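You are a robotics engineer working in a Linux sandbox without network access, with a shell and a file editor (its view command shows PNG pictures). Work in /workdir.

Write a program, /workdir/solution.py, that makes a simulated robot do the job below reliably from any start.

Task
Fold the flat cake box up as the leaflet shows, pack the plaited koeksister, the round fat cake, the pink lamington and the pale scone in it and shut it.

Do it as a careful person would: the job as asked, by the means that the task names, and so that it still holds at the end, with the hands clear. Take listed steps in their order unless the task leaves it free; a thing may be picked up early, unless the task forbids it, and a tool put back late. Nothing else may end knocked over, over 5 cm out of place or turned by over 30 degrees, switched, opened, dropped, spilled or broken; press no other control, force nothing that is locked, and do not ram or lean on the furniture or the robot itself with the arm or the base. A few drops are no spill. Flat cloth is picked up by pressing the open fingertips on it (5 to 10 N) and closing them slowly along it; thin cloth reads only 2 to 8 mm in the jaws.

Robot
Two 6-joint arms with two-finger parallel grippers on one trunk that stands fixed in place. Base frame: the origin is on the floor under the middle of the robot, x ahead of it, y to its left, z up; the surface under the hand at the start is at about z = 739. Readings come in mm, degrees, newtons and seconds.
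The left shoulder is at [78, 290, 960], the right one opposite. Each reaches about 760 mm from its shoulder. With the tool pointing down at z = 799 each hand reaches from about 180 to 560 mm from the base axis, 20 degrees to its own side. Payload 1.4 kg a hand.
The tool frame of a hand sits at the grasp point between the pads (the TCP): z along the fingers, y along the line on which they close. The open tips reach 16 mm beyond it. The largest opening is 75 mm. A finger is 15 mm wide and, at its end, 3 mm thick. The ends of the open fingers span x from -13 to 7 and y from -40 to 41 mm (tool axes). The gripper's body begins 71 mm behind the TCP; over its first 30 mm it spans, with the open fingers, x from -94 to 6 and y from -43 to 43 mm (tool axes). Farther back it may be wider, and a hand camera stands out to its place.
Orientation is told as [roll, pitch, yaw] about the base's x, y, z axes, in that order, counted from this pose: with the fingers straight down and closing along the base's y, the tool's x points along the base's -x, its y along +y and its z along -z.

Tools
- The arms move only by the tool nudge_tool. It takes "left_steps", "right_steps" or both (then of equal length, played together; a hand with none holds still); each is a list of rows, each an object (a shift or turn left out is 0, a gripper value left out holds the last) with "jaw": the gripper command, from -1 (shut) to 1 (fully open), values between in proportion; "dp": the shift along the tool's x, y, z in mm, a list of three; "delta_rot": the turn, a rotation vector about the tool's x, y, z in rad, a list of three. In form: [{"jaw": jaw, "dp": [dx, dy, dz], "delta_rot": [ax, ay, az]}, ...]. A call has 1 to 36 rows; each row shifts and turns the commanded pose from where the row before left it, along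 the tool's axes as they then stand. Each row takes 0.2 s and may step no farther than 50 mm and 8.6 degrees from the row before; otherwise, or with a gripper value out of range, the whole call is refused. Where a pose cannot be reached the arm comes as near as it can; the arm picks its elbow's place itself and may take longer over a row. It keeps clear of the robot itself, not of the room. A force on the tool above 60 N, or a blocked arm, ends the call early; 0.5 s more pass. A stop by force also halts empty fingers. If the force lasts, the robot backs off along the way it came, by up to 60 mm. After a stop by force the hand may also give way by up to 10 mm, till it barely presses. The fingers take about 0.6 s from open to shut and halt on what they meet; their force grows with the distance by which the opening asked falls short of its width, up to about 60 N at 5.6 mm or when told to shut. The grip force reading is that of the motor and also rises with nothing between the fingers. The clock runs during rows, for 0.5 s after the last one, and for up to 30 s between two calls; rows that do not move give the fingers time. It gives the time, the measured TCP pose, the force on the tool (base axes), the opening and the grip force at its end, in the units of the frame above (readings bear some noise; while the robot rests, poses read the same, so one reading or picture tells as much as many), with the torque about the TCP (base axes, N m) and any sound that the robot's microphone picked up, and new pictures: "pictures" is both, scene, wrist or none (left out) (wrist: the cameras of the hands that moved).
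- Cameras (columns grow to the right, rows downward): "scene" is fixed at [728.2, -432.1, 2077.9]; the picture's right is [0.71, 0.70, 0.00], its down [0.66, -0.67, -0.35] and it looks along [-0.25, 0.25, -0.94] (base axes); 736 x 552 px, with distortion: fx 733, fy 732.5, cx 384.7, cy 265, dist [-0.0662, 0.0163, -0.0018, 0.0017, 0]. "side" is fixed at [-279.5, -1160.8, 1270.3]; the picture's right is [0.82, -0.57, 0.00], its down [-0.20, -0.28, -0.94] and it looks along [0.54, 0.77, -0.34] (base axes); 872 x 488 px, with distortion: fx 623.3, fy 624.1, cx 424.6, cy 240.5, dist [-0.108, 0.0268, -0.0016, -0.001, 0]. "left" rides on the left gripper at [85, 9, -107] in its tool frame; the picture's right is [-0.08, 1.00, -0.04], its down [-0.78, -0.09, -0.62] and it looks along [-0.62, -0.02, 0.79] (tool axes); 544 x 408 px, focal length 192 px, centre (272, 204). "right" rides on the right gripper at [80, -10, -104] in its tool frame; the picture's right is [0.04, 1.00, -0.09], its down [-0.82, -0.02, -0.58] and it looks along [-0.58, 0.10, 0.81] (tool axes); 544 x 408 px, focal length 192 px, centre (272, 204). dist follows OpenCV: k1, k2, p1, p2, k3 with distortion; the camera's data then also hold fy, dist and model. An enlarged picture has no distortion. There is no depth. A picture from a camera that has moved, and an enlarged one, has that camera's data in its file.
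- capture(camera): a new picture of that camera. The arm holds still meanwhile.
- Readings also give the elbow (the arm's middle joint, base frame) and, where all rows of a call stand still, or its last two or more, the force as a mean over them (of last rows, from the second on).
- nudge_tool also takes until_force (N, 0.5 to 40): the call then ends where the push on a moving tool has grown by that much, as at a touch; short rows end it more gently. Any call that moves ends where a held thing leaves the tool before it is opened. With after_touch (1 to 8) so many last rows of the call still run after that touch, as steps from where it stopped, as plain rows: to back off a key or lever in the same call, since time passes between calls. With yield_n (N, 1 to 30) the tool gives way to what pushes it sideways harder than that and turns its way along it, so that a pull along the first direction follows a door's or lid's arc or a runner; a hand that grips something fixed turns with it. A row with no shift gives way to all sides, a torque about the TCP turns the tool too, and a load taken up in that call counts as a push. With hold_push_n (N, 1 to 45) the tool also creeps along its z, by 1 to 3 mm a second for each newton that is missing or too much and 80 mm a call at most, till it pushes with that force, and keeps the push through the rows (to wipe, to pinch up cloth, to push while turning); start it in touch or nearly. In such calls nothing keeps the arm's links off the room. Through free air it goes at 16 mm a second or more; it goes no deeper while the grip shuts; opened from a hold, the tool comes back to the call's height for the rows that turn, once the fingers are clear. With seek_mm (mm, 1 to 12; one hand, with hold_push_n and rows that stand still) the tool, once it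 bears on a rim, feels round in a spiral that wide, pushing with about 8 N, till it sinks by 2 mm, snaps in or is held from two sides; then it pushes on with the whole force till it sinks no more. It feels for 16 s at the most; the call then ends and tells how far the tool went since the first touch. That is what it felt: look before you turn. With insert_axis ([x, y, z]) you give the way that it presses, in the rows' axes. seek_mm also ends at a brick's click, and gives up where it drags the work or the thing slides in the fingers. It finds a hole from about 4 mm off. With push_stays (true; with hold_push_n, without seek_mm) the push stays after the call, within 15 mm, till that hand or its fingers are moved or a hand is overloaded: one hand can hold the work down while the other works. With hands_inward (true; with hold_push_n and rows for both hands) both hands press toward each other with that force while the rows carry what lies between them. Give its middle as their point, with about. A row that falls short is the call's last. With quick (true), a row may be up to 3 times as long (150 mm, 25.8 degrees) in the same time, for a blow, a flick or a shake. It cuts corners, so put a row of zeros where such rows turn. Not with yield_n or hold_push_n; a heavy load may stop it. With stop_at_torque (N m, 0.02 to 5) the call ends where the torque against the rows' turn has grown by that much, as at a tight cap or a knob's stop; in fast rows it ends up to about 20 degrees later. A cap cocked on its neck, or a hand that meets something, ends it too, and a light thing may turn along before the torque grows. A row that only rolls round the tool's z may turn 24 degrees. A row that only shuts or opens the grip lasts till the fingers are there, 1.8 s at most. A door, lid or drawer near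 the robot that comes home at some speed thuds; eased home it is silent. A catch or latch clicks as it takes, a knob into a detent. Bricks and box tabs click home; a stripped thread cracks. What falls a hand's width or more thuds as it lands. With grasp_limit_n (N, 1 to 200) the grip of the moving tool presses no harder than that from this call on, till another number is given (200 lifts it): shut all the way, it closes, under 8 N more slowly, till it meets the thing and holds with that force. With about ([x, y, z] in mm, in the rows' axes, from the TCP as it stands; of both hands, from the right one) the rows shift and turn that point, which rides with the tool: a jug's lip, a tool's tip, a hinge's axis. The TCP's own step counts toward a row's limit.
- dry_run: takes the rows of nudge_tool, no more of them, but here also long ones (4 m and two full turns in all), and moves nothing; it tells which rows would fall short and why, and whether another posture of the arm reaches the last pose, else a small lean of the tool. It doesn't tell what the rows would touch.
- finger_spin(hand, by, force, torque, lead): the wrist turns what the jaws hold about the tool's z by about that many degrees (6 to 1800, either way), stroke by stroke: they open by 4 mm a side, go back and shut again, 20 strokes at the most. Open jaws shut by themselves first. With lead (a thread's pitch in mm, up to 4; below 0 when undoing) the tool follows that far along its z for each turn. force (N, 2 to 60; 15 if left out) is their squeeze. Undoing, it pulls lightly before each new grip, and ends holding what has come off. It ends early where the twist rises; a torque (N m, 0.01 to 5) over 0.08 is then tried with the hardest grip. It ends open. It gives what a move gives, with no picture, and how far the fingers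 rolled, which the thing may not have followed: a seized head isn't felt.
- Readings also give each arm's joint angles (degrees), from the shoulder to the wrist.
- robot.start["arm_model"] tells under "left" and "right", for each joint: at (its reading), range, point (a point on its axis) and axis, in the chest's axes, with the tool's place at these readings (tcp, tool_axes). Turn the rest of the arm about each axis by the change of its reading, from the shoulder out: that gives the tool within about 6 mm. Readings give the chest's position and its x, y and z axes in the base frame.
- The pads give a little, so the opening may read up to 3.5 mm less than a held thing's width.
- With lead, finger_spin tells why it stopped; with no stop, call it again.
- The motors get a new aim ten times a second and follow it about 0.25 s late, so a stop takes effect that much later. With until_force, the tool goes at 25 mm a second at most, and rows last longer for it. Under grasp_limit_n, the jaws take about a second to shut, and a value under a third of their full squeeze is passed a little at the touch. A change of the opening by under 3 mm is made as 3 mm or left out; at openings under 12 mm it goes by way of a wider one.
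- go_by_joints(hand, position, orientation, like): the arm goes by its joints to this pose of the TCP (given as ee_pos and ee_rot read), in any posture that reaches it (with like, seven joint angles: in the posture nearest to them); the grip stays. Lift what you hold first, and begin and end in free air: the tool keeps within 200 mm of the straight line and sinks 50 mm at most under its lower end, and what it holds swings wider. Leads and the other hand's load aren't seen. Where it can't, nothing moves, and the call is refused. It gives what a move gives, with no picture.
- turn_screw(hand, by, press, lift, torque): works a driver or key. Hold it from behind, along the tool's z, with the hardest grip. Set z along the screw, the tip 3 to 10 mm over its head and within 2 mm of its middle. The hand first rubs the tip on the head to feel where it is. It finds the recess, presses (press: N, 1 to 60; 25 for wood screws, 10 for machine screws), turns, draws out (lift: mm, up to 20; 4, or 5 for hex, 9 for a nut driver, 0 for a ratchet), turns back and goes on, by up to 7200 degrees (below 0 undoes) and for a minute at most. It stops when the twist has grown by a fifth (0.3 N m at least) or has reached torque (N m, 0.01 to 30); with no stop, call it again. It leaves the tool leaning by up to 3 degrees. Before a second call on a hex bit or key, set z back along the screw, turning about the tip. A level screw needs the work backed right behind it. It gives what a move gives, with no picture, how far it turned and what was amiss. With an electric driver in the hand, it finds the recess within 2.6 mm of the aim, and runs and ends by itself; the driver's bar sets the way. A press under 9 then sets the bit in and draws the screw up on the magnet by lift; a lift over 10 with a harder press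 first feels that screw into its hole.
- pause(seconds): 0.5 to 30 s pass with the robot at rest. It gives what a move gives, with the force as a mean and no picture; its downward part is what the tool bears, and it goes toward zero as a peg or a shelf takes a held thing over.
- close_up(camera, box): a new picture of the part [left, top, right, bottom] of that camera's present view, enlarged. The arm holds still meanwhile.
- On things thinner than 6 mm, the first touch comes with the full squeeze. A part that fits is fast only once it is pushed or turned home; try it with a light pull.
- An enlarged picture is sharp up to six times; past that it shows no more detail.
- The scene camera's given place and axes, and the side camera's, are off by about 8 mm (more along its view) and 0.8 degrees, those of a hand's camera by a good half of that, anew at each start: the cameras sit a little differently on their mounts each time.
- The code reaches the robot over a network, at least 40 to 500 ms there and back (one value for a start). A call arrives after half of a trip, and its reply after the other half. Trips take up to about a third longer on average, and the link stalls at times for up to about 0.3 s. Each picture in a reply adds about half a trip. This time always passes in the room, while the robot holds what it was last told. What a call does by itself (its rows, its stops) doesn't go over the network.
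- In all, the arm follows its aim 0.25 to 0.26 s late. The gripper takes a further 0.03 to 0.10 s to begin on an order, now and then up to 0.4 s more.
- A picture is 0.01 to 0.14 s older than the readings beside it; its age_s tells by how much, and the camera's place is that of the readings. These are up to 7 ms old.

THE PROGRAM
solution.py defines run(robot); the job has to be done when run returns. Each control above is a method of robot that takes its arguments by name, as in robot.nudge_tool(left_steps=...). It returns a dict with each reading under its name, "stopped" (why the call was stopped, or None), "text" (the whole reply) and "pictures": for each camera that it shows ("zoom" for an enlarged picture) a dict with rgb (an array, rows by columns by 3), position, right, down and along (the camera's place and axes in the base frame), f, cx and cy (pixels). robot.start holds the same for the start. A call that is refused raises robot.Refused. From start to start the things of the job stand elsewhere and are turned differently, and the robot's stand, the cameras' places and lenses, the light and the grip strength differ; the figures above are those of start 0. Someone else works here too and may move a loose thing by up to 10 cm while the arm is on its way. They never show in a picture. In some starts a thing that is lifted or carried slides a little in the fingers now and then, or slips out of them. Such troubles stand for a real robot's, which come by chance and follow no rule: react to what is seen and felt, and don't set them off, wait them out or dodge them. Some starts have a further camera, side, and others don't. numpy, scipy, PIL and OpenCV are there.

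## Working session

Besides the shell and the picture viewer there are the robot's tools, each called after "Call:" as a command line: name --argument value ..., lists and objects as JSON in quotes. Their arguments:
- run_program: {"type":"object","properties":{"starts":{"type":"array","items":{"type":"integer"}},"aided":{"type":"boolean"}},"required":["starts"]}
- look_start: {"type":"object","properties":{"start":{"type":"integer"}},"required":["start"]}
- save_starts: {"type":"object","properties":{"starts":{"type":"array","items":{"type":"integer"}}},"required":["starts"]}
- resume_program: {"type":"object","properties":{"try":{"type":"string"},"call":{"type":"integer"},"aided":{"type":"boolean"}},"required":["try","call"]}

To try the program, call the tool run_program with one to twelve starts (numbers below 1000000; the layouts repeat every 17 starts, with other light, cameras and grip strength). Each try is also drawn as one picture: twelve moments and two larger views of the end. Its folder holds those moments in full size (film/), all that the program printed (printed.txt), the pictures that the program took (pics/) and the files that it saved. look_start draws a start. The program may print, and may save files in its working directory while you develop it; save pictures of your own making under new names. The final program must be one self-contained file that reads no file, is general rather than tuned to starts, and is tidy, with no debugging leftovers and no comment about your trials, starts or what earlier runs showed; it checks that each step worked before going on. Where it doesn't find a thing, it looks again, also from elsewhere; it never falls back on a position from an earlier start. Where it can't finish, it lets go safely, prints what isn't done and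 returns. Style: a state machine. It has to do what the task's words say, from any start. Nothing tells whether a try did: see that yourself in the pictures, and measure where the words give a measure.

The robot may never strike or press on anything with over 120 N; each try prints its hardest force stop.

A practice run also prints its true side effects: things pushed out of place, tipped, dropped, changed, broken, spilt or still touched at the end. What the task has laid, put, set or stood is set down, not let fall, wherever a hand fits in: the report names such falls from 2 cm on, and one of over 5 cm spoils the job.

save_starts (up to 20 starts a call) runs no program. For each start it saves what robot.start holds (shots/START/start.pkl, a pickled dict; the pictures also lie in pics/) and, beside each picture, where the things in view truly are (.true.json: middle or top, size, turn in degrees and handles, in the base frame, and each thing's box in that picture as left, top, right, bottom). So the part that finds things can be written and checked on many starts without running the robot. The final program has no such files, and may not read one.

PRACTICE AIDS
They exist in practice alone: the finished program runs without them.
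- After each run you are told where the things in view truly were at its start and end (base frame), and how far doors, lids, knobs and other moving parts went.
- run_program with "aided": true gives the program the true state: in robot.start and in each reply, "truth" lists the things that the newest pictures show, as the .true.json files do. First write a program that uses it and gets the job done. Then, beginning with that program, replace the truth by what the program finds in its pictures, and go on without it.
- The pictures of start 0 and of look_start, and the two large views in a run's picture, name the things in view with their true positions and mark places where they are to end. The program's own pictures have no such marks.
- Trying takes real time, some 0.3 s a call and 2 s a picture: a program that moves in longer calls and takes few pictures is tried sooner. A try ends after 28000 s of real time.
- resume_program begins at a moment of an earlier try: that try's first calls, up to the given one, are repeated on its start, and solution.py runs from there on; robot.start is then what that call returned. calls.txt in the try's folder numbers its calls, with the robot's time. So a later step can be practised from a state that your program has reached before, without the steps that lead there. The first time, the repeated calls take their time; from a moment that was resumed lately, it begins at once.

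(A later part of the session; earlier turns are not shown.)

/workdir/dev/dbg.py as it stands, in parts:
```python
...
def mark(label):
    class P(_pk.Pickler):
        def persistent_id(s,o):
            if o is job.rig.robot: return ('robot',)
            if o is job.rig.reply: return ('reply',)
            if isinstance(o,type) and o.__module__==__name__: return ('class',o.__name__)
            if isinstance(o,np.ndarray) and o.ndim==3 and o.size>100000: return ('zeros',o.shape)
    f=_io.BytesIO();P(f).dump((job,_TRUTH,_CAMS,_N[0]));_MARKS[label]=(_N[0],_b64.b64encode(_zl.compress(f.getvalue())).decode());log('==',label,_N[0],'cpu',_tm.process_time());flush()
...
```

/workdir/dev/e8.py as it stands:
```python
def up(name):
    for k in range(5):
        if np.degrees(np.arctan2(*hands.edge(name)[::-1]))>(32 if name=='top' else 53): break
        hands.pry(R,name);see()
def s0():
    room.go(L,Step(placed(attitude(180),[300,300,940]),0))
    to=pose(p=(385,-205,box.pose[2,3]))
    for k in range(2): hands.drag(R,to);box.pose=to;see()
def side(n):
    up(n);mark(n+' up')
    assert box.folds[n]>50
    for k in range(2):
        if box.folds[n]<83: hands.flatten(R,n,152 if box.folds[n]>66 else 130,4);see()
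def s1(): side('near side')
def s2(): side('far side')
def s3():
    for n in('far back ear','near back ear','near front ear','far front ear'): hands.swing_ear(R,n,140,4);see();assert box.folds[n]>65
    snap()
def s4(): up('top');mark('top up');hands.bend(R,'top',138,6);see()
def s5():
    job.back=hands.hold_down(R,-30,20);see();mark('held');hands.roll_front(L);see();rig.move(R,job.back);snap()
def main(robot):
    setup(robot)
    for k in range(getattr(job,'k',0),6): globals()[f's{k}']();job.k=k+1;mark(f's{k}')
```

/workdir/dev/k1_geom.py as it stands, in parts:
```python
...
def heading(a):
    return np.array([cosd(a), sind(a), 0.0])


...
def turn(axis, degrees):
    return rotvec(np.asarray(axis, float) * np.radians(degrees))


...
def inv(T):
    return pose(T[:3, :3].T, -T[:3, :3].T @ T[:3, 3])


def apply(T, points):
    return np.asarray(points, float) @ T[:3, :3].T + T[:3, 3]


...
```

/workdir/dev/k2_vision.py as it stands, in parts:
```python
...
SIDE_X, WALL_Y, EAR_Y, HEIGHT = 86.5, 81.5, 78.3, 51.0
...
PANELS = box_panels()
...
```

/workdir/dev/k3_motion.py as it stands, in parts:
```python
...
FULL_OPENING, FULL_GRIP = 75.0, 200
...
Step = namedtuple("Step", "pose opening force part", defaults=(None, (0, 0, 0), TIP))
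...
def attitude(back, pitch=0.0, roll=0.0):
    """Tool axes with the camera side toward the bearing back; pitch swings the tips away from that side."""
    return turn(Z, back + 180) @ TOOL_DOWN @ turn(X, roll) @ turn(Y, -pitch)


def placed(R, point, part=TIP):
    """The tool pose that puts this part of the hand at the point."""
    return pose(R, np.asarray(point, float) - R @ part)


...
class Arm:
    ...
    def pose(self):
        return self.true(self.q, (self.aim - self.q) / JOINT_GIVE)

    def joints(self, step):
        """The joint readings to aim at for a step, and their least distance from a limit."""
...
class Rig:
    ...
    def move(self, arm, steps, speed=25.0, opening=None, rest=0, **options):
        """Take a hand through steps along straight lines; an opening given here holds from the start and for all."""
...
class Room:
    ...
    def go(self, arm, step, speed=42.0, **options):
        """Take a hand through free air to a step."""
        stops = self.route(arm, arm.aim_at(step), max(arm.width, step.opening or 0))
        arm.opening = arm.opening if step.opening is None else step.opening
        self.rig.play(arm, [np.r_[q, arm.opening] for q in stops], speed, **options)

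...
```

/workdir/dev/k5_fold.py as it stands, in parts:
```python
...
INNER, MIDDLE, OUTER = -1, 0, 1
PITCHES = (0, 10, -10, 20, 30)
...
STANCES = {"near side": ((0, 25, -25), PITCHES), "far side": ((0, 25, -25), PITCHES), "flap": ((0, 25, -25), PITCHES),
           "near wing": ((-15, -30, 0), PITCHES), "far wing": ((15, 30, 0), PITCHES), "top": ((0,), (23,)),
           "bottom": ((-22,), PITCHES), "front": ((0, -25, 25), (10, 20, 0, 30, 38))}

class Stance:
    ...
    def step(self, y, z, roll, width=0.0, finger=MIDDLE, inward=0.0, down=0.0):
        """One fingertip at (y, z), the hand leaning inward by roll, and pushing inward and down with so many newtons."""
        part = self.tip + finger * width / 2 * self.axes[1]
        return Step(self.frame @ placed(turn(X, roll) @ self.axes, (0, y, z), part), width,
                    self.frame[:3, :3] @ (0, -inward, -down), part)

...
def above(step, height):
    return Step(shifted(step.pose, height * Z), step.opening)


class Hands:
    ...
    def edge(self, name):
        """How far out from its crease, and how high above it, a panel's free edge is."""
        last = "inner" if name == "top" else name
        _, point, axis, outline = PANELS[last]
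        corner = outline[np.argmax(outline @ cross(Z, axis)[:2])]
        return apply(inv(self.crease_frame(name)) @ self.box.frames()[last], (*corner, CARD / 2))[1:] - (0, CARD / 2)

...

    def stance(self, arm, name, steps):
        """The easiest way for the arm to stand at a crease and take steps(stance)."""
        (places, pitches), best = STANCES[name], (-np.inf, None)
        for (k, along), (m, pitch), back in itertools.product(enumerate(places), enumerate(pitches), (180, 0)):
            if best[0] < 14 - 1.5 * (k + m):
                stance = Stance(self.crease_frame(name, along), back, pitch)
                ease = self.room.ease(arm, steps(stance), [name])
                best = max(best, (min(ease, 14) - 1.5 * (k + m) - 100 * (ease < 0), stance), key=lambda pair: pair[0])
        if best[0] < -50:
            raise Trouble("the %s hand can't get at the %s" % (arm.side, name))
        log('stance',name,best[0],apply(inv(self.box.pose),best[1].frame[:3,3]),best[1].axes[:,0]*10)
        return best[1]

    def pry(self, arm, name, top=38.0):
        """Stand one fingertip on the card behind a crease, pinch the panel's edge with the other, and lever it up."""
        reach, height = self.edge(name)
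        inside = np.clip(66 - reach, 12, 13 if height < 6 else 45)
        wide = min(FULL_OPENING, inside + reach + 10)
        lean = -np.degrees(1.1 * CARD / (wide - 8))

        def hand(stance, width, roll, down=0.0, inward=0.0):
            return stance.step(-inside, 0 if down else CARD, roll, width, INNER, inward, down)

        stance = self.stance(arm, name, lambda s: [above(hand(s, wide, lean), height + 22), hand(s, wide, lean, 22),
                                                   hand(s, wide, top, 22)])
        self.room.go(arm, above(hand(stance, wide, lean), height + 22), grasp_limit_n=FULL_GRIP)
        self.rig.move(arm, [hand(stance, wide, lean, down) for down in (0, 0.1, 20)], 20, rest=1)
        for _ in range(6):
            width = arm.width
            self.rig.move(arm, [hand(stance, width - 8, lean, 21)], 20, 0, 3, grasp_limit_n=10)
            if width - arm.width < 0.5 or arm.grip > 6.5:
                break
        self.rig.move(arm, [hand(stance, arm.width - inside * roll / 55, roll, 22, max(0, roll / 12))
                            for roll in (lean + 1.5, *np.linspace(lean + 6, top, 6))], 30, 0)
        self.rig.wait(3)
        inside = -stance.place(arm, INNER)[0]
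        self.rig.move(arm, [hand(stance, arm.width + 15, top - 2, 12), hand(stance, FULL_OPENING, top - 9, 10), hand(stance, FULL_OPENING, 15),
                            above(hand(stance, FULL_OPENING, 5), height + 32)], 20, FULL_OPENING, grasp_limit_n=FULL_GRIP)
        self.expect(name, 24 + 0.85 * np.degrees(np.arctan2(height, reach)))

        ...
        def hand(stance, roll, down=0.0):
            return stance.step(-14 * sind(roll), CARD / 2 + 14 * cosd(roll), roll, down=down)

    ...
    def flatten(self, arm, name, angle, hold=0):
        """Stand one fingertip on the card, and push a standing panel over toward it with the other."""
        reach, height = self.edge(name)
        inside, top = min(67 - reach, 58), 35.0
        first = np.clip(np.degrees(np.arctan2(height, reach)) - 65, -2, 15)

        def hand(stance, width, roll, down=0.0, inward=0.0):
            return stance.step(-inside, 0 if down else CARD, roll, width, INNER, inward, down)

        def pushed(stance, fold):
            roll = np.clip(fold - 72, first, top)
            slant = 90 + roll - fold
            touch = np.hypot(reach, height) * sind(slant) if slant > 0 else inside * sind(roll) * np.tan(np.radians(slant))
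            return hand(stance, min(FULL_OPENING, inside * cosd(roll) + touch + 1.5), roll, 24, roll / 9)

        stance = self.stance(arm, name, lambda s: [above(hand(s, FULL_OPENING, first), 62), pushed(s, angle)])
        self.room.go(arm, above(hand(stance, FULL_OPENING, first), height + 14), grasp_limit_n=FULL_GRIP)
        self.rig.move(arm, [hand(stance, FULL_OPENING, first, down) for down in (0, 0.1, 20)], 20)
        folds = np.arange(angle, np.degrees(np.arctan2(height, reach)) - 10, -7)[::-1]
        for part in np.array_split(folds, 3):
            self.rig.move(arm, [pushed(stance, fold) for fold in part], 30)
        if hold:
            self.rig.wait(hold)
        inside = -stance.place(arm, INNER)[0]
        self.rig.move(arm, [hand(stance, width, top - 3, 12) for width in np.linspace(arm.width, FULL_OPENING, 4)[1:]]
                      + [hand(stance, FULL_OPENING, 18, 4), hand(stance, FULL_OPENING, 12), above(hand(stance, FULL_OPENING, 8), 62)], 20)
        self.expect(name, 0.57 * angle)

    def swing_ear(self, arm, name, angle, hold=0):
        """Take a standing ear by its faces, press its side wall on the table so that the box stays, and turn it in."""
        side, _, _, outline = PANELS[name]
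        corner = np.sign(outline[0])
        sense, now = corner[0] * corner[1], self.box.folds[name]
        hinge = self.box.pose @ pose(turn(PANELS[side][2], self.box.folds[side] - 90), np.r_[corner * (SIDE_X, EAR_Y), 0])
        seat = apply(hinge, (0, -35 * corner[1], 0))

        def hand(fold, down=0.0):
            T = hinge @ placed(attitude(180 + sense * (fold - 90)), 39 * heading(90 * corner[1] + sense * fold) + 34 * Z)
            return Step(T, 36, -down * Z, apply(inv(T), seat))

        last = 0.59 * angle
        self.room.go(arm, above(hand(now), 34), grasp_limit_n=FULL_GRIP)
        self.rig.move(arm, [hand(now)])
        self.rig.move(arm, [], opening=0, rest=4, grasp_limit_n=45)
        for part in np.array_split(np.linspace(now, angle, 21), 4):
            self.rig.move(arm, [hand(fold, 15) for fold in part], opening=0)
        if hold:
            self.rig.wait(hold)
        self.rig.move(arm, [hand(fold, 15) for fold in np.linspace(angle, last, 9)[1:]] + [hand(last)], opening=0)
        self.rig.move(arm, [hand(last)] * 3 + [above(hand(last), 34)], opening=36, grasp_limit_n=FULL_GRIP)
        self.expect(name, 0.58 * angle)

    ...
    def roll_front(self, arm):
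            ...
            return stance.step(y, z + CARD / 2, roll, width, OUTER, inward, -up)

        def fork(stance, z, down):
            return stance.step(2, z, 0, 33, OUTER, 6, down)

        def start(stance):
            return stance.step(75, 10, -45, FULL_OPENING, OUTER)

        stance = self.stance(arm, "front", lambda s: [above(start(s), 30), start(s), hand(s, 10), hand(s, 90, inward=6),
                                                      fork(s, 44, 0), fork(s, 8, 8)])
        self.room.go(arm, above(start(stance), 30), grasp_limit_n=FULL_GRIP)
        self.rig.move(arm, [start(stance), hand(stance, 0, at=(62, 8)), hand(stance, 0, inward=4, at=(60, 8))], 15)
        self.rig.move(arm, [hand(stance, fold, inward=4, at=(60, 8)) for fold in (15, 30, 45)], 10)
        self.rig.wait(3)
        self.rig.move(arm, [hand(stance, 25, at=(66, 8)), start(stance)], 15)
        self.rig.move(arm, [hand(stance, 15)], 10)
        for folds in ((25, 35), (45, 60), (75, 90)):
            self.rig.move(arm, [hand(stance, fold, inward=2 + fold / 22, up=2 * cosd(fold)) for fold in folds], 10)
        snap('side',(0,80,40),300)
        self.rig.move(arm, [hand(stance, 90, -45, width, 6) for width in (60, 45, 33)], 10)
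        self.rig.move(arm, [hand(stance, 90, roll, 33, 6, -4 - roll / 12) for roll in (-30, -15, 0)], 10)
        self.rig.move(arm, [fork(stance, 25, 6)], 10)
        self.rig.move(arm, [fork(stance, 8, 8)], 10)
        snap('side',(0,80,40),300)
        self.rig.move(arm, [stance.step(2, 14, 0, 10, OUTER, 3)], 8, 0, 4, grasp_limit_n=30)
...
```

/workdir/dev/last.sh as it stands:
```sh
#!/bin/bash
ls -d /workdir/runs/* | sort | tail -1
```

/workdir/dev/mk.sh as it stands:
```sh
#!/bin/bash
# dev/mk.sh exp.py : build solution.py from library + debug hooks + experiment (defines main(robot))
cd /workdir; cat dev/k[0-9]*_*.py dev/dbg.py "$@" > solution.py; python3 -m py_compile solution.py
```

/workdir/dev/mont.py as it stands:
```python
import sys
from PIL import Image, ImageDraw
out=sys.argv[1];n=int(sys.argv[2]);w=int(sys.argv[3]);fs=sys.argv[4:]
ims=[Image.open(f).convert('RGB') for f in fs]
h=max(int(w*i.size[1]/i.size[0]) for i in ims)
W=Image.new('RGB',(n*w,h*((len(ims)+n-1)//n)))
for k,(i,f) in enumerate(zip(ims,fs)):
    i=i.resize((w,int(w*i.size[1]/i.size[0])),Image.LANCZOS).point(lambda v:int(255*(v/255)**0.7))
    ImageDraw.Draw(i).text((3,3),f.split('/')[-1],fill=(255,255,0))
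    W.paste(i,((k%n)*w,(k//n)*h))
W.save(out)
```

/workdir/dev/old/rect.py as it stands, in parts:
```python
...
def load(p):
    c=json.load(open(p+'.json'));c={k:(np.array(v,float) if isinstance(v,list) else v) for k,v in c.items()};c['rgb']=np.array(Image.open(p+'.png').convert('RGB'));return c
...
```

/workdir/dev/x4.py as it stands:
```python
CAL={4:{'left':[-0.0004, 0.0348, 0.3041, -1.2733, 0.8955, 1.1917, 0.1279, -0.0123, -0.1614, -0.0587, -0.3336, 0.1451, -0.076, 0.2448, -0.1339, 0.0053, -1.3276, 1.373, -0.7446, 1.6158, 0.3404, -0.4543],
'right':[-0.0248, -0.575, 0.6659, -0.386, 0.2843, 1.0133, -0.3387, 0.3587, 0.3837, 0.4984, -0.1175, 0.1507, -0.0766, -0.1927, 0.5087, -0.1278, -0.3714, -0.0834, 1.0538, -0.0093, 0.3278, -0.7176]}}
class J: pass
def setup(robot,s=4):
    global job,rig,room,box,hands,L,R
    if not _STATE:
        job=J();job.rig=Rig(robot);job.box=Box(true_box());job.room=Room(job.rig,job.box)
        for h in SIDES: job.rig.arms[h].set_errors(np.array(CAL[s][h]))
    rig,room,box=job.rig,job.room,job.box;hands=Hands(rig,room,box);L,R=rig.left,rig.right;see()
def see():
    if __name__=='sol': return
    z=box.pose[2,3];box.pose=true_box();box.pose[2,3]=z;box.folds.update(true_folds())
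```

```bash
cd /workdir && python3 - <<'E'
import re
s=open('dev/k5_fold.py').read()
s=s.replace('''"bottom": ((-22,), PITCHES), "front": ((0, -25, 25), (10, 20, 0, 30, 38))}''','''"bottom": ((-22,), PITCHES), "front": ((0,), (23, 12, 0))}''')
s=s.replace('''        last = "inner" if name == "top" else name
''','''        last = {"top": "inner", "front": "top"}.get(name, name)
''')
s=s.replace('''    def stance(self, arm, name, steps):''','''    def stance(self, arm, name, steps, choices=None):''').replace('best = STANCES[name], (-np.inf','best = choices or STANCES[name], (-np.inf')
s=s.replace('''fork(s, 44, 0), fork(s, 8, 8)])''','''fork(s, 44, 0), fork(s, 8, 8)], ((0, -25, 25), (10, 20, 0, 30, 38)))''')
s=s.replace('''        self.room.go(arm, above(hand(stance, wide, lean), height + 22), grasp_limit_n=FULL_GRIP)
        self.rig.move(arm, [hand(stance, wide, lean, down) for down in (0, 0.1, 20)], 20, rest=1)
''','''        way = [(15, 70), (13, 40), (1, 20)] if name == "front" else [(0, height + 25)]
        way = [stance.step(out - inside, z, lean, wide, INNER) for out, z in way]
        self.room.go(arm, way[0], grasp_limit_n=FULL_GRIP)
        self.rig.move(arm, way[1:] + [hand(stance, wide, lean, down) for down in (0, 0.1, 20)], 20, rest=1)
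''')
a=s.index('        self.rig.move(arm, [start(stance), hand(stance, 0, at=(62, 8))');b=s.index('        for folds in ((25, 35)')
s=s[:a]+'''        self.rig.move(arm, [start(stance), hand(stance, now - 3)], 10)
'''+s[b:]
s=s.replace('''            return stance.step(75, 10, -45, FULL_OPENING, OUTER)
''','''            return stance.step(80, 11, -45, FULL_OPENING, OUTER)

        now = self.box.folds["front"]''')
s=s.replace('for folds in ((25, 35), (45, 60), (75, 90)):','for folds in np.array_split(np.linspace(now, 90, 7)[1:], 3):').replace('start(s), hand(s, 10), hand','start(s), hand(s, now - 3), hand')
open('dev/k5_fold.py','w').write(s)
s=open('dev/e8.py').read()
s=s.replace('''def s5():
''','''def s5():
    for k in range(2): hands.pry(R,'front');see();mark(f'f{k}')
def s6():
''').replace("0),6)","0),7)")
open('dev/e8.py','w').write(s)
E
sed -n '/def roll_front/,/def drag/p' dev/k5_fold.py; cat dev/res.py dev/lg.sh dev/lf.sh dev/fake.py; dev/mk.sh dev/x4.py dev/e8.py; python3 dev/res.py 028 s4
```

```text
    def roll_front(self, arm):
        """Scoop the front wall up against the ears, then lower the jaws over it so that the inner wall turns down."""
        def hand(stance, fold, roll=-45, width=FULL_OPENING, inward=0.0, up=0.0, at=(40, -2)):
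            _, y, z = turn(X, fold) @ (0, *at)
            return stance.step(y, z + CARD / 2, roll, width, OUTER, inward, -up)

        def fork(stance, z, down):
            return stance.step(2, z, 0, 33, OUTER, 6, down)

        def start(stance):
            return stance.step(80, 11, -45, FULL_OPENING, OUTER)

        now = self.box.folds["front"]
        stance = self.stance(arm, "front", lambda s: [above(start(s), 30), start(s), hand(s, now - 3), hand(s, 90, inward=6),
                                                      fork(s, 44, 0), fork(s, 8, 8)], ((0, -25, 25), (10, 20, 0, 30, 38)))
        self.room.go(arm, above(start(stance), 30), grasp_limit_n=FULL_GRIP)
        self.rig.move(arm, [start(stance), hand(stance, now - 3)], 10)
        for folds in np.array_split(np.linspace(now, 90, 7)[1:], 3):
            self.rig.move(arm, [hand(stance, fold, inward=2 + fold / 22, up=2 * cosd(fold)) for fold in folds], 10)
        snap('side',(0,80,40),300)
        self.rig.move(arm, [hand(stance, 90, -45, width, 6) for width in (60, 45, 33)], 10)
        self.rig.move(arm, [hand(stance, 90, roll, 33, 6, -4 - roll / 12) for roll in (-30, -15, 0)], 10)
        self.rig.move(arm, [fork(stance, 25, 6)], 10)
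        self.rig.move(arm, [fork(stance, 8, 8)], 10)
        snap('side',(0,80,40),300)
        self.rig.move(arm, [stance.step(2, 14, 0, 10, OUTER, 3)], 8, 0, 4, grasp_limit_n=30)
        self.rig.move(arm, [stance.step(-3, 14, 0)] * 3 + [above(stance.step(-3, 14, 0), 65)], 20, 40, grasp_limit_n=FULL_GRIP)

    def drag(self, arm, to):
#!/usr/bin/env python3
# dev/res.py RUNPREFIX label : append the state at that mark to solution.py, print try and call
import sys,glob,pickle,os
d=glob.glob(f'/workdir/runs/{sys.argv[1]}*')[0];n,s=pickle.load(open(d+'/marks.pkl','rb'))[sys.argv[2]]
open('/workdir/solution.py','a').write(f'\n_STATE={s!r}\n');print(os.path.basename(d),n,len(s))
#!/bin/bash
cd /workdir; d=$(dev/last.sh); [ -n "$1" ] && d=$(ls -d runs/$1*|head -1); sed -E 's/ t[0-9]+ / /' $d/log.txt
#!/bin/bash
/workdir/dev/lg.sh $1 | grep -v stance | grep -E ' (nS|fS|[nf][FB]E|F|T|I|B|L|nW|fW|Fl)-?[0-9]+|^[^#]|\||!|STOP'
"""Offline smoke test: runs solution.py against a robot that tracks perfectly and touches nothing."""
import runpy,pickle,sys,numpy as np,glob,json,os,copy
from scipy.spatial.transform import Rotation as Ro
s=int(sys.argv[1]) if len(sys.argv)>1 else 4
class Robot:
    class Refused(Exception): pass
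    lim=200
    def __init__(r):
        r.start=pickle.load(open(f'/workdir/shots/{s}/start.pkl','rb'));r.start['truth']=[t for f in glob.glob(f'/workdir/shots/{s}/pics/*.true.json') for t in json.load(open(f))['things']]
        r.s=dict(r.start);r.s.update(text='',stopped=None)
    def nudge_tool(r,**k):
        D=np.diag([-1.,1,-1]);r.s=dict(r.s);r.lim=k.get('grasp_limit_n',r.lim)
        for h in('left','right'):
            for row in k.get(h+'_steps',[]):
                assert np.linalg.norm(row['dp'])<=50*(3 if k.get('quick') else 1) and np.degrees(np.linalg.norm(row['delta_rot']))<=8.6*(3 if k.get('quick') else 1),row
                R=Ro.from_euler('xyz',r.s[h+'_ee_rot'],degrees=True).as_matrix()@D
                r.s[h+'_ee_pos']=r.s[h+'_ee_pos']+R@row['dp'];r.s[h+'_ee_rot']=Ro.from_matrix(R@Ro.from_rotvec(row['delta_rot']).as_matrix()@D).as_euler('xyz',degrees=True)
                r.s[h+'_width']=(row['jaw']+1)*37.5 or 50*(r.lim==10);r.s['t']+=.2
        r.s['t']+=.7;return r.s
    def pause(r,seconds): r.s['t']+=seconds;return r.s
    def capture(r,camera): return r.s
    def close_up(r,camera,box): return dict(r.s,pictures={'zoom':r.s['pictures'][camera]})
os.makedirs('/tmp/fake',exist_ok=True);os.chdir('/tmp/fake')
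g={'__name__':'sol'};exec(compile(open('/workdir/solution.py').read(),'/workdir/solution.py','exec'),g);rb=Robot()
if g.get('_STATE'):
    st=rb.start;rb.start={};g['restore'](rb)
    for h,a in g['job'].rig.arms.items():
        rb.s[h+'_ee_pos']=a.command[:3,3];rb.s[h+'_ee_rot']=Ro.from_matrix(a.command[:3,:3]@np.diag([-1.,1,-1])).as_euler('xyz',degrees=True)
    rb.s['truth']=list(g['_TRUTH'].values());rb.start=rb.s
g['run'](rb)
028_start4 120 6240
```

Call:
resume_program --try "028_start4" --call 120 --aided true

```text
start 4: the program ran to its end; ended at 380 s after 29 calls; force stops 0; side effects: none; picture: runs/029_start4/film.png
truly, at the start (base frame, mm): flat cake box middle [428.0, -132.0, 735.0], turned -179.0 degrees; plaited koeksister middle [394.0, 350.0, 748.0], turned -134.0 degrees; flat cake box inside top [428.0, -134.0, 737.0], turned -179.0 degrees; round fat cake middle [446.0, 316.0, 752.0], turned 173.0 degrees; pink lamington middle [529.0, 281.0, 751.0], turned 37.0 degrees; pale scone middle [607.0, 281.0, 752.0], turned 91.0 degrees; flat cake box right front ear middle [314.0, -28.0, 735.0], turned to -0.0 degrees (shut 90.0, open 0.0); flat cake box right side middle [316.0, -135.0, 735.0], turned to 0.0 degrees (shut 90.0, open 0.0); flat cake box front wall middle [425.0, -25.0, 735.0], turned to -0.0 degrees (shut 90.0, open 0.0); flat cake box wall top middle [425.0, 4.0, 735.0], turned to -0.0 degrees (shut 90.0, open 0.0); flat cake box inner wall middle [424.0, 32.0, 735.0], turned to -0.0 degrees (shut 90.0, open 0.0); flat cake box right back ear middle [319.0, -242.0, 735.0], turned to 0.0 degrees (shut 90.0, open 0.0); flat cake box back wall middle [431.0, -239.0, 735.0], turned to -0.0 degrees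 (shut 90.0, open 0.0); flat cake box left front ear middle [537.0, -22.0, 735.0], turned to -0.0 degrees (shut 90.0, open 0.0); flat cake box left side middle [540.0, -129.0, 735.0], turned to 0.0 degrees (shut 90.0, open 0.0); enamel cake tray middle [509.0, 306.0, 740.0], turned -106.0 degrees
truly, at the end (base frame, mm): flat cake box middle [397.0, -202.0, 735.0], turned -178.0 degrees; plaited koeksister middle [394.0, 350.0, 748.0], turned -134.0 degrees; flat cake box inside top [397.0, -203.0, 737.0], turned -178.0 degrees; round fat cake middle [446.0, 316.0, 752.0], turned 173.0 degrees; pink lamington middle [529.0, 281.0, 751.0], turned 37.0 degrees; pale scone middle [607.0, 281.0, 752.0], turned 91.0 degrees; flat cake box inner wall middle [393.0, -101.0, 800.0], turned to 78.1 degrees (shut 90.0, open 0.0); flat cake box wall top middle [392.0, -87.0, 779.0], turned to 1.4 degrees (shut 90.0, open 0.0); flat cake box right front ear middle [333.0, -122.0, 764.0], turned to 82.2 degrees (shut 90.0, open 0.0); flat cake box right back ear middle [338.0, -287.0, 764.0], turned to 78.9 degrees (shut 90.0, open 0.0); flat cake box front wall middle [393.0, -104.0, 756.0], turned to 52.2 degrees (shut 90.0, open 0.0); flat cake box back wall middle [400.0, -309.0, 735.0], turned to -0.0 degrees (shut 90.0, open 0.0); flat cake box left back ear middle [461.0, -282.0, 764.0], turned to 80.3 degrees (shut 90.0, open 0.0); flat cake box left front ear middle [454.0, -117.0, 764.0], turned to 82.2 degrees (shut 90.0, open 0.0); flat cake box right side middle [307.0, -205.0, 761.0], turned to 83.2 degrees (shut 90.0, open 0.0); flat cake box left side middle [486.0, -198.0, 761.0], turned to 83.2 degrees (shut 90.0, open 0.0)
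truly, parts that move: flat cake box right front ear turns from 90 (shut) to 0 (open) degrees: -0 at the start, -0 to 101.5 on the way, 82.2 at the end; flat cake box right side turns from 90 (shut) to 0 (open) degrees: 0 at the start, 0 to 84.7 on the way, 83.2 at the end; flat cake box front wall turns from 90 (shut) to 0 (open) degrees: -0 at the start, -0.1 to 92.2 on the way, 52.2 at the end; flat cake box wall top turns from 90 (shut) to 0 (open) degrees: -0 at the start, -0 to 9.8 on the way, 1.4 at the end; flat cake box inner wall turns from 90 (shut) to 0 (open) degrees: -0 at the start, -0 to 132.2 on the way, 78.1 at the end; flat cake box right back ear turns from 90 (shut) to 0 (open) degrees: 0 at the start, 0 to 79.3 on the way, 78.9 at the end; flat cake box back wall turns from 90 (shut) to 0 (open) degrees: -0 at the start, -0.1 to -0 on the way, -0 at the end; flat cake box left front ear turns from 90 (shut) to 0 (open) degrees: -0 at the start, -0 to 101.3 on the way, 82.2 at the end
```

```bash
cd /workdir && dev/lg.sh
```

```text
stance front 14.0 [ 0.  81.5  0. ] [-9.2  0.  -3.9]
#121 r[6 123 72] F[-8 -4 2] w75 |397,-199 y2 T1 I77 nS85 fS83 nFE80 fFE81 nBE79 fBE80
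#122 r[7 110 4] F[-2 -3 24] w75 |397,-200 y2
#123 r[7 107 4] F[-1 1 23] w69 g10 T3 I86
#124 r[3 98 26] F[-1 4 24] w63 g5 F48 T6 I93 nS84 nFE81
#125 |397,-202 y2 F46
#126 r[6 115 40] F[0 0 -4] w75 F18 T1 I78
== f0 126 cpu 0.4
stance front 14.0 [ 0.  81.5  0. ] [-9.2  0.  -3.9]
#127 r[6 121 72] F[-5 -5 0] w75
#128 r[5 109 4] F[-2 -3 23] w75
#129 r[5 105 3] F[-1 1 23] w69 g7 |397,-201 y2
#130 r[1 94 26] F[1 3 25] w59 g8 F66 T3 I79 nS82 fS81 nFE84 fFE84
#131 t346
#132 r[5 108 60] F[-4 -4 -1] w75 F32 T2 I78 nFE81 fFE81
== f1 132 cpu 0.5
== s5 132 cpu 0.5
stance bottom 14.0 [-22.  -0.   0.] [-10.   0.   0.]
#133 r[-22 -55 73] F[-5 2 1] w0 g43
#134 r[-23 -30 4] F[1 0 26] w0 g43
== held 134 cpu 0.6
stance front 11.0 [-25.   81.5   0. ] [-9.4  0.  -3.4]
#135 l[-23 137 69] F[1 -1 4] w75
#136 l[-20 95 45] F[-1 3 -1] w75 F31
#137 l[-21 77 62] F[1 3 -4] w75 F60 nS81 nFE83 fFE82
#138 l[-21 71 64] F[-5 9 -3] w75 F70 fS80 nFE85 fFE85
#139 l[-21 57 66] F[-4 12 1] w75 F90 nFE90 fFE90
#141 l[-22 71 53] F[0 3 1] w33 g2 F91 nS80 nFE95 fFE95
#142 l[-22 65 57] F[-9 20 6] w32 F92 T6 I88 nFE101 fFE101
#143 l[-23 65 57] F[0 6 14] w32 T7
#144 l[-23 64 57] F[1 5 20] w32 T9 nS81 fS80
#146 l[-21 70 56] F[-9 16 7] w24 g26 |397,-202 y2 T1 I101 nS82 fS82 nFE98 fFE98
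#147 l[-18 82 78] F[-5 9 -3] w40 F53 I80 nS83 fS83 nFE82 fFE82
#148 r[-21 -56 74] F[-2 2 -2] w0 g43 F52 I78
== s6 149 cpu 0.9
== end 149 cpu 0.9
```

```bash
cd /workdir && ls runs/029_start4/pics | tail; python3 dev/mont.py /tmp/m.png 2 700 $(ls runs/029_start4/pics/*zoom*.png | tail -3 | head -2)
```

```text
183_zoom.json
183_zoom.png
188_zoom.json
188_zoom.png
193_zoom.json
193_zoom.png
```

View /tmp/m.png

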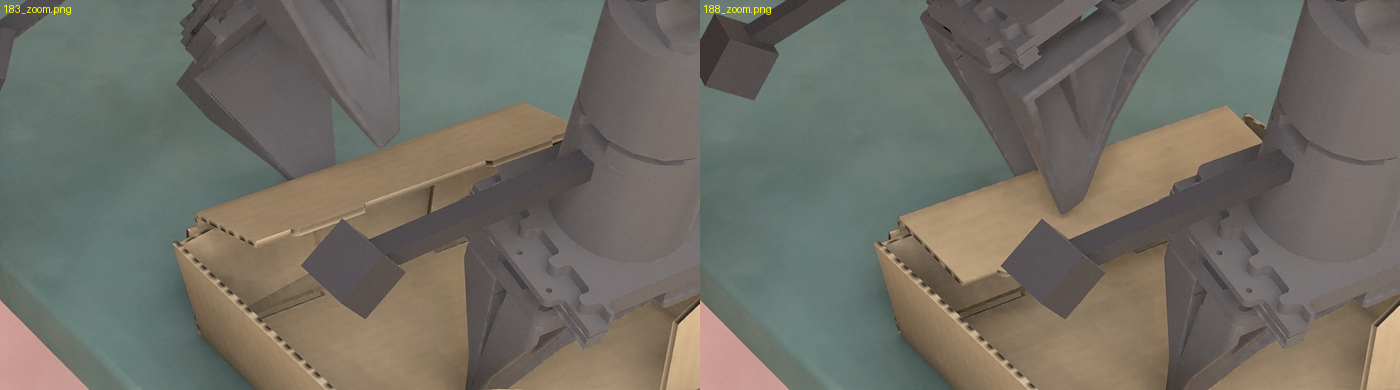

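```bash
cd /workdir && cat dev/off.py && cat > /tmp/a.py <<'E'
exec(open('/workdir/dev/off.py').read())
import pickle
rec=pickle.load(open('/workdir/runs/029_start4/rec.pkl','rb'))
for r in rec:
    if r['n']>=136 and r['tool']=='nudge_tool':
        b=r['truth']['flat cake box'];B=pose(turn(Z,b['yaw']-180),np.array(b['centre'])-[0,0,1.5])
        a=r['arms']['left'];T=inv(B)@a['pose'];w=a['width']
        print(r['n'],'tips',apply(T,[6,w/2,16]).round(),apply(T,[6,-w/2,16]).round(),'z',(T[:3,2]*100).round(),'aim-q',(a['aim']-a['q']).round(1),'RF',r['arms']['right']['force'].round())
print(rec[-6]['text'][:900])
E
python3 /tmp/a.py
```

```text
import glob,json,pickle,time,sys,os
for _f in sorted(glob.glob('/workdir/dev/k[0-9]*_*.py')): exec(compile(open(_f).read(),_f,'exec'))
from PIL import Image
np.set_printoptions(suppress=True,linewidth=170,precision=2)
def loadpic(p):
    c=json.load(open(p+'.json'));c['rgb']=np.array(Image.open(p+'.png').convert('RGB'));return c
def truth(s):
    T={}
    for f in glob.glob(f'/workdir/shots/{s}/pics/*.true.json'):
        for t in json.load(open(f))['things']: T[t['name']]=t
    return T
def start(s): return pickle.load(open(f'/workdir/shots/{s}/start.pkl','rb'))
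def montage(ims,n,w,out='/workdir/pics/m.png',g=0.75):
    ims=[cv2.resize(np.clip(i,0,255).astype(np.uint8),(w,int(w*i.shape[0]/i.shape[1])),interpolation=cv2.INTER_AREA) for i in ims]
    h=max(i.shape[0] for i in ims);W=np.zeros((h*((len(ims)+n-1)//n),n*w,3),np.uint8)
    for k,i in enumerate(ims): W[(k//n)*h:(k//n)*h+i.shape[0],(k%n)*w:(k%n+1)*w]=i
    Image.fromarray((255*(W/255)**g).astype(np.uint8)).save(out)
def loadrun(d):
    """records of a run; those with a picture get 'pic' (path) """
    d=glob.glob(f'/workdir/runs/{d}*')[0]
    R=pickle.load(open(d+'/rec.pkl','rb'));fs=sorted(f[:-4] for f in glob.glob(d+'/pics/*.png'))
    rs=[r for r in R if r['tool'] in('capture','close_up')]
    for r,f in zip(rs[::-1],fs[::-1]): r['pic']=f
    return R
def tbox(b): return pose(turn(Z,b['yaw']-180),np.array(b['centre'])-[0,0,1.5])
136 tips [-25. 120.  17.] [-25.  67.  70.] z [ 34. -66. -67.] aim-q [-0.2 -0.1 -0.1 -0.4 -0.1 -0.3] RF [-0. -0. 25.]
137 tips [-25. 102.  33.] [-26.  50.  88.] z [ 34. -68. -65.] aim-q [-0.6 -1.2 -0.9 -2.8  1.5 -0.8] RF [-0. -1. 26.]
138 tips [-26.  96.  36.] [-26.  43.  89.] z [ 35. -66. -66.] aim-q [-0.8 -1.1 -1.4 -3.8  2.7 -1.2] RF [-1. -0. 26.]
139 tips [-26.  83.  38.] [-27.  29.  91.] z [ 34. -66. -66.] aim-q [-1.  -1.  -1.4 -4.   2.6 -1.4] RF [-0. -0. 26.]
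141 tips [-27.  82.  40.] [-27.  58.  63.] z [ 34. -66. -67.] aim-q [-0.8 -0.8 -1.  -4.2  2.7 -1.4] RF [ 1. -1. 27.]
142 tips [-27.  81.  55.] [-28.  49.  56.] z [ 34.  -1. -94.] aim-q [-1.1  2.4 -0.7 -6.8  3.  -1.6] RF [ 0.  1. 26.]
143 tips [-28.  81.  55.] [-28.  48.  56.] z [ 34.  -2. -94.] aim-q [-1.1  4.   1.3 -9.3  3.  -1.7] RF [ 0. -1. 26.]
144 tips [-28.  81.  55.] [-28.  48.  55.] z [ 35.  -2. -94.] aim-q [ -1.1   6.4   1.7 -10.7   3.3  -1.8] RF [-1. -0. 27.]
146 tips [-26.  82.  53.] [-26.  58.  54.] z [ 36.  -4. -93.] aim-q [-0.2  3.2  0.8 -5.8  1.2 -0.7] RF [-0. -2. 27.]
147 tips [-23. 102.  77.] [-23.  62.  76.] z [ 35.   2. -94.] aim-q [-0.1 -0.9  1.3 -1.   0.6 -0.5] RF [-1. -1. 26.]
148 tips [-22. 102.  77.] [-22.  63.  76.] z [ 34.   1. -94.] aim-q [-0.2 -1.   1.5 -1.   0.4 -0.5] RF [-2.  2. -2.]
t: 371.4
left_ee_pos: [370.8, -136.4, 805.4]
left_ee_rot: [-0.9, -20.1, 5.6]
left_wrist_force: [0.5, 5.2, 20.0]
left_moment: [-0.06, 0.09, 0.02]
left_width: 32.3
left_grasp_force: 0.1
left_joint angles: [55.9, 65.7, 0.0, 42.5, 61.1, 107.1, 59.8]
left_elbow: [206.0, 84.0, 1068.9]
right_ee_pos: [377.7, -241.7, 748.5]
right_ee_rot: [20.1, -0.5, 5.2]
right_wrist_force: [-0.6, -0.4, 26.6]
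right_moment: [0.06, -0.2, 0.03]
right_width: 0.0
right_grasp_force: 43.1
right_joint angles: [0.8, 40.6, 0.0, 109.1, 31.4, 70.0, -4.6]
right_elbow: [252.1, -297.1, 1160.0]
left joints allow a turn about the tool's z of: [20.0, -50.0]
chest position: [-0.5, 0.3, 960.0]
chest axes: [[1.0, 0.0, 0.0007], [0.0, 1.0, -0.0005], [-0.0007, 0.0005, 1.0]]
```

```bash
cd /workdir && dev/lg.sh 026 | grep -v stance | sed -n '14,26p;40,60p'; grep -o 'turns from[^;]*' runs/02[3-7]*/*.txt 2>/dev/null | head -5; ls runs/026_start4
```

```text
#23 r[-93 -3 1] F[-1 0 23] w75
#24 r[-86 -3 1] F[-4 0 24] w67 g6 |391,-195 y1
#25 r[-86 -3 1] F[-7 4 24] w67 g11
#26 r[-66 -3 13] F[-7 0 21] w21 g10 nS136 nFE-2 nBE-2
#27 nS138 nFE-7 nBE-7
#28 r[-95 0 75] F[-3 -1 0] w75 nS78 nFE-0 nBE-0
== near side up 28 cpu 0.5
#29 r[-67 0 75] F[-3 -1 0] w75
#30 r[-67 -2 12] F[-3 1 22] w74
#31 r[-64 -3 19] F[-6 0 24] w68 nS94
#32 r[-54 -3 21] F[-7 0 25] w48 nS122
#33 r[-50 -3 17] F[4 2 22] w32 g4 nS142 nFE-15 nBE-15
#34 nS144 nFE-20 nBE-20
#47 r[108 1 59] F[-5 0 0] w75 |393,-195 y0 fS44
#48 r[94 1 58] F[-10 -3 0] w75
#49 r[95 1 2] F[-3 0 22] w74
#50 r[90 3 2] F[4 1 20] w61 g12 |395,-195 y0
#51 r[73 3 15] F[7 0 18] w38 fS107
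#52 fS138 fFE-6 fBE-6
#53 r[98 0 74] F[-5 -1 -1] w75 fS76 fFE-0 fBE-0
== far side up 53 cpu 0.8
#54 r[70 -2 72] F[6 1 -1] w75
#55 r[69 2 11] F[0 -1 23] w75 |394,-195 y0
#56 r[60 2 14] F[2 -1 25] w69 |395,-195 y0 fS92
#57 r[50 2 16] F[2 -2 28] w46 fS123
#58 r[46 2 13] F[1 -4 30] w31 g5 fS143 fFE-16 fBE-16
#59 fS144 fFE-22 fBE-22
#60 r[71 1 70] F[-1 -1 -2] w74 fS85 fFE-8 fBE-8
== s2 60 cpu 0.9
#61 r[95 -118 71] F[-6 0 0] w35
#62 r[93 -118 33] F[1 1 1] w35
#63 r[92 -118 29] F[0 1 1] w2 g29 |396,-195 y0 TILT1 fS90
#64 r[66 -114 29] F[4 1 10] w2 g28 |397,-195 y0 TILT1 B1 fBE29
#65 r[48 -95 30] F[-1 -1 11] w2 g29 |397,-194 y0 TILT1 fBE66
calls.txt
film
film.png
log.txt
marks.pkl
printed.txt
rec.pkl
solution.py
```

```bash
cd /workdir
python3 - <<'E'
s=open('dev/k5_fold.py').read()
s=s.replace('''self.rig.move(arm, [pushed(stance, fold) for fold in part], 30)''','''self.rig.move(arm, [pushed(stance, fold) for fold in part], 30, grasp_limit_n=15)''')
open('dev/k5_fold.py','w').write(s)
s=open('dev/e8.py').read()
s=s.replace('''def s3():
''','''def s3():
    for n in('far side','near side'): hands.flatten(R,n,170,8);see()
    mark('sides')
''').replace("swing_ear(R,n,140,4)","swing_ear(R,n,155,7)").replace("152 if box.folds[n]>66 else 130,4","170 if box.folds[n]>66 else 130,8")
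open('dev/e8.py','w').write(s)
E
dev/mk.sh dev/x4.py dev/e8.py; python3 dev/res.py 026 s2; python3 dev/fake.py; tail -5 /tmp/fake/log.txt
```

```text
026_start4 60 6084
e, arm.aim_at(step))[0]
                                                              ~~~~~~~~~~^^^^^^
  File "/workdir/solution.py", line 545, in aim_at
    raise Trouble("the %s arm can't reach %s" % (self.side, step.pose[:3, 3].round()))
sol.Trouble: the right arm can't reach [ 254. -196.  756.]

  File "/workdir/solution.py", line 545, in aim_at
    raise Trouble("the %s arm can't reach %s" % (self.side, step.pose[:3, 3].round()))
sol.Trouble: the right arm can't reach [ 254. -196.  756.]

== end 66 cpu 0.5
```

Call:
resume_program --try "026_start4" --call 60 --aided true

```text
start 4: the program ran to its end; ended at 195 s after 14 calls; force stops 0; side effects: none; picture: runs/030_start4/film.png
truly, at the start (base frame, mm): flat cake box middle [428.0, -132.0, 735.0], turned -179.0 degrees; plaited koeksister middle [394.0, 350.0, 748.0], turned -134.0 degrees; flat cake box inside top [428.0, -134.0, 737.0], turned -179.0 degrees; round fat cake middle [446.0, 316.0, 752.0], turned 173.0 degrees; pink lamington middle [529.0, 281.0, 751.0], turned 37.0 degrees; pale scone middle [607.0, 281.0, 752.0], turned 91.0 degrees; flat cake box right front ear middle [314.0, -28.0, 735.0], turned to -0.0 degrees (shut 90.0, open 0.0); flat cake box right side middle [316.0, -135.0, 735.0], turned to 0.0 degrees (shut 90.0, open 0.0); flat cake box front wall middle [425.0, -25.0, 735.0], turned to -0.0 degrees (shut 90.0, open 0.0); flat cake box wall top middle [425.0, 4.0, 735.0], turned to -0.0 degrees (shut 90.0, open 0.0); flat cake box inner wall middle [424.0, 32.0, 735.0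], turned to -0.0 degrees (shut 90.0, open 0.0); flat cake box right back ear middle [319.0, -242.0, 735.0], turned to 0.0 degrees (shut 90.0, open 0.0); flat cake box back wall middle [431.0, -239.0, 735.0], turned to -0.0 degrees (shut 90.0, open 0.0); flat cake box left front ear middle [537.0, -22.0, 735.0], turned to -0.0 degrees (shut 90.0, open 0.0); flat cake box left side middle [540.0, -129.0, 735.0], turned to 0.0 degrees (shut 90.0, open 0.0); enamel cake tray middle [509.0, 306.0, 740.0], turned -106.0 degrees
truly, at the end (base frame, mm): flat cake box middle [395.0, -195.0, 735.0], turned -179.0 degrees; plaited koeksister middle [394.0, 350.0, 748.0], turned -134.0 degrees; flat cake box inside top [395.0, -197.0, 737.0], turned -179.0 degrees; round fat cake middle [446.0, 316.0, 752.0], turned 173.0 degrees; pink lamington middle [529.0, 281.0, 751.0], turned 37.0 degrees; pale scone middle [607.0, 281.0, 752.0], turned 91.0 degrees; flat cake box right side middle [311.0, -196.0, 761.0], turned to 95.4 degrees (shut 90.0, open 0.0); flat cake box right back ear middle [292.0, -295.0, 763.0], turned to -42.8 degrees (shut 90.0, open 0.0); flat cake box right front ear middle [290.0, -97.0, 763.0], turned to -42.8 degrees (shut 90.0, open 0.0); flat cake box back wall middle [396.0, -303.0, 735.0], turned to -0.0 degrees (shut 90.0, open 0.0); flat cake box front wall middle [394.0, -88.0, 735.0], turned to 0.1 degrees (shut 90.0, open 0.0); flat cake box left side middle [479.0, -195.0, 761.0], turned to 95.3 degrees (shut 90.0, open 0.0); flat cake box wall top middle [394.0, -59.0, 735.0], turned to -0.0 degrees (shut 90.0, open 0.0); flat cake box inner wall middle [393.0, -31.0, 735.0], turned to -0.0 degrees (shut 90.0, open 0.0); flat cake box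 left back ear middle [499.0, -294.0, 763.0], turned to -42.5 degrees (shut 90.0, open 0.0); flat cake box left front ear middle [498.0, -95.0, 763.0], turned to -42.5 degrees (shut 90.0, open 0.0)
truly, parts that move: flat cake box right front ear turns from 90 (shut) to 0 (open) degrees: -0 at the start, -77.3 to -0 on the way, -42.8 at the end; flat cake box right side turns from 90 (shut) to 0 (open) degrees: 0 at the start, 0 to 160.5 on the way, 95.4 at the end; flat cake box front wall turns from 90 (shut) to 0 (open) degrees: -0 at the start, -0 to 0.1 on the way, 0.1 at the end; flat cake box wall top turns from 90 (shut) to 0 (open) degrees: -0 at the start, -0 to -0 on the way, -0 at the end; flat cake box inner wall turns from 90 (shut) to 0 (open) degrees: -0 at the start, -0 to -0 on the way, -0 at the end; flat cake box right back ear turns from 90 (shut) to 0 (open) degrees: 0 at the start, -77.2 to 0 on the way, -42.8 at the end; flat cake box back wall turns from 90 (shut) to 0 (open) degrees: -0 at the start, -0 to -0 on the way, -0 at the end; flat cake box left front ear turns from 90 (shut) to 0 (open) degrees: -0 at the start, -77 to -0 on the way, -42.5 at the end
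e(arm, arm.aim_at(step), max(arm.width, step.opening or 0))
                            ~~~~~~~~~~^^^^^^
  File "solution.py", line 545, in aim_at
    raise Trouble("the %s arm can't reach %s" % (self.side, step.pose[:3, 3].round()))
<run_path>.Trouble: the right arm can't reach [ 505. -300.  820.]
```

```bash
cd /workdir && dev/lf.sh
```

```text
#61 r[67 0 78] F[7 0 0] w74 |395,-195 y0 nS84 fS85 nFE-7 fFE-8 nBE-7 fBE-8
#63 r[55 3 21] F[4 -1 24] w66 fS104
#64 r[45 2 14] F[0 0 29] w40 fS135
#65 r[41 2 12] F[3 0 30] w32 g12 fS147 fFE-28 fBE-28
#66 fS160 fFE-77 fBE-77
#67 r[67 0 70] F[0 0 -2] w74 fS95 fFE-42 fBE-42
#70 r[-59 -2 26] F[-8 0 24] w65 |395,-195 y1 nS105
#71 r[-48 -2 19] F[-10 -1 24] w40 nS137
#72 r[-46 -3 18] F[-8 -1 25] w33 g7 nS146 nFE-27 nBE-27
#73 nS160 nFE-77 nBE-77
#74 r[-71 1 70] F[3 1 -3] w75 nS95 nFE-43 nBE-43
== sides 74 cpu 0.4
Traceback (most recent call last):
  File "solution.py", line 996, in run
    main(robot)
    ~~~~^^^^^^^
  File "solution.py", line 1040, in main
    for k in range(getattr(job,'k',0),7): globals()[f's{k}']();job.k=k+1;mark(f's{k}')
                                          ~~~~~~~~~~~~~~~~~~^^
  File "solution.py", line 1031, in s3
    for n in('far back ear','near back ear','near front ear','far front ear'): hands.swing_ear(R,n,155,7);see();assert box.folds[n]>65
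                                                                               ~~~~~~~~~~~~~~~^^^^^^^^^^^
  File "solution.py", line 880, in swing_ear
    self.room.go(arm, above(hand(now), 34), grasp_limit_n=FULL_GRIP)
    ~~~~~~~~~~~~^^^^^^^^^^^^^^^^^^^^^^^^^^^^^^^^^^^^^^^^^^^^^^^^^^^^
  File "solution.py", line 692, in go
    stops = self.route(arm, arm.aim_at(step), max(arm.width, step.opening or 0))
                            ~~~~~~~~~~^^^^^^
  File "solution.py", line 545, in aim_at
    raise Trouble("the %s arm can't reach %s" % (self.side, step.pose[:3, 3].round()))
<run_path>.Trouble: the right arm can't reach [ 505. -300.  820.]
== end 74 cpu 0.5
```

```bash
cd /workdir && python3 - <<'E'
s=open('dev/k5_fold.py').read()
a=s.index('        hinge = self.box.pose @ pose(turn(PANELS[side][2]');b=s.index('        self.rig.move(arm, [], opening=0, rest=4, grasp_limit_n=45)')
s=s[:a]+'''        hinge = self.box.pose @ pose(turn(PANELS[side][2], min(self.box.folds[side] - 90, -1)), np.r_[corner * (SIDE_X, EAR_Y), 0])
        seat = apply(hinge, (0, -35 * corner[1], 0))

        def hand(fold, down=0.0, yaw=None):
            T = hinge @ placed(attitude(180 + sense * ((fold if yaw is None else yaw) - 90)), 39 * heading(90 * corner[1] + sense * fold) + 34 * Z)
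            return Step(T, 50, -down * Z, apply(inv(T), seat))

        last = 0.59 * angle
        first = next((fold for fold in np.arange(max(now, -15), 90, 5) if arm.joints(hand(fold))[1] > 4), now)
        self.room.go(arm, above(hand(now, yaw=first), 34), grasp_limit_n=FULL_GRIP)
        self.rig.move(arm, [hand(now, yaw=first), hand(first)])
        now = first
'''+s[b:]
open('dev/k5_fold.py','w').write(s)
s=open('dev/e8.py').read()
s=s.replace('''    for n in('far side','near side'): hands.flatten(R,n,170,8);see()
    mark('sides')
''','').replace("n,155,7","n,158,7")
open('dev/e8.py','w').write(s)
E
dev/mk.sh dev/x4.py dev/e8.py; python3 dev/res.py 030 sides; python3 dev/fake.py; tail -5 /tmp/fake/log.txt
```

```text
030_start4 74 6084
#164 t224 l[8 55 27] F[-1 0 0] w0
#165 t226 l[7 79 86] F[-1 0 0] w40
#166 t228 r[-20 -56 77] F[0 0 0] w0
== s6 167 cpu 1.5
== end 167 cpu 1.5
```

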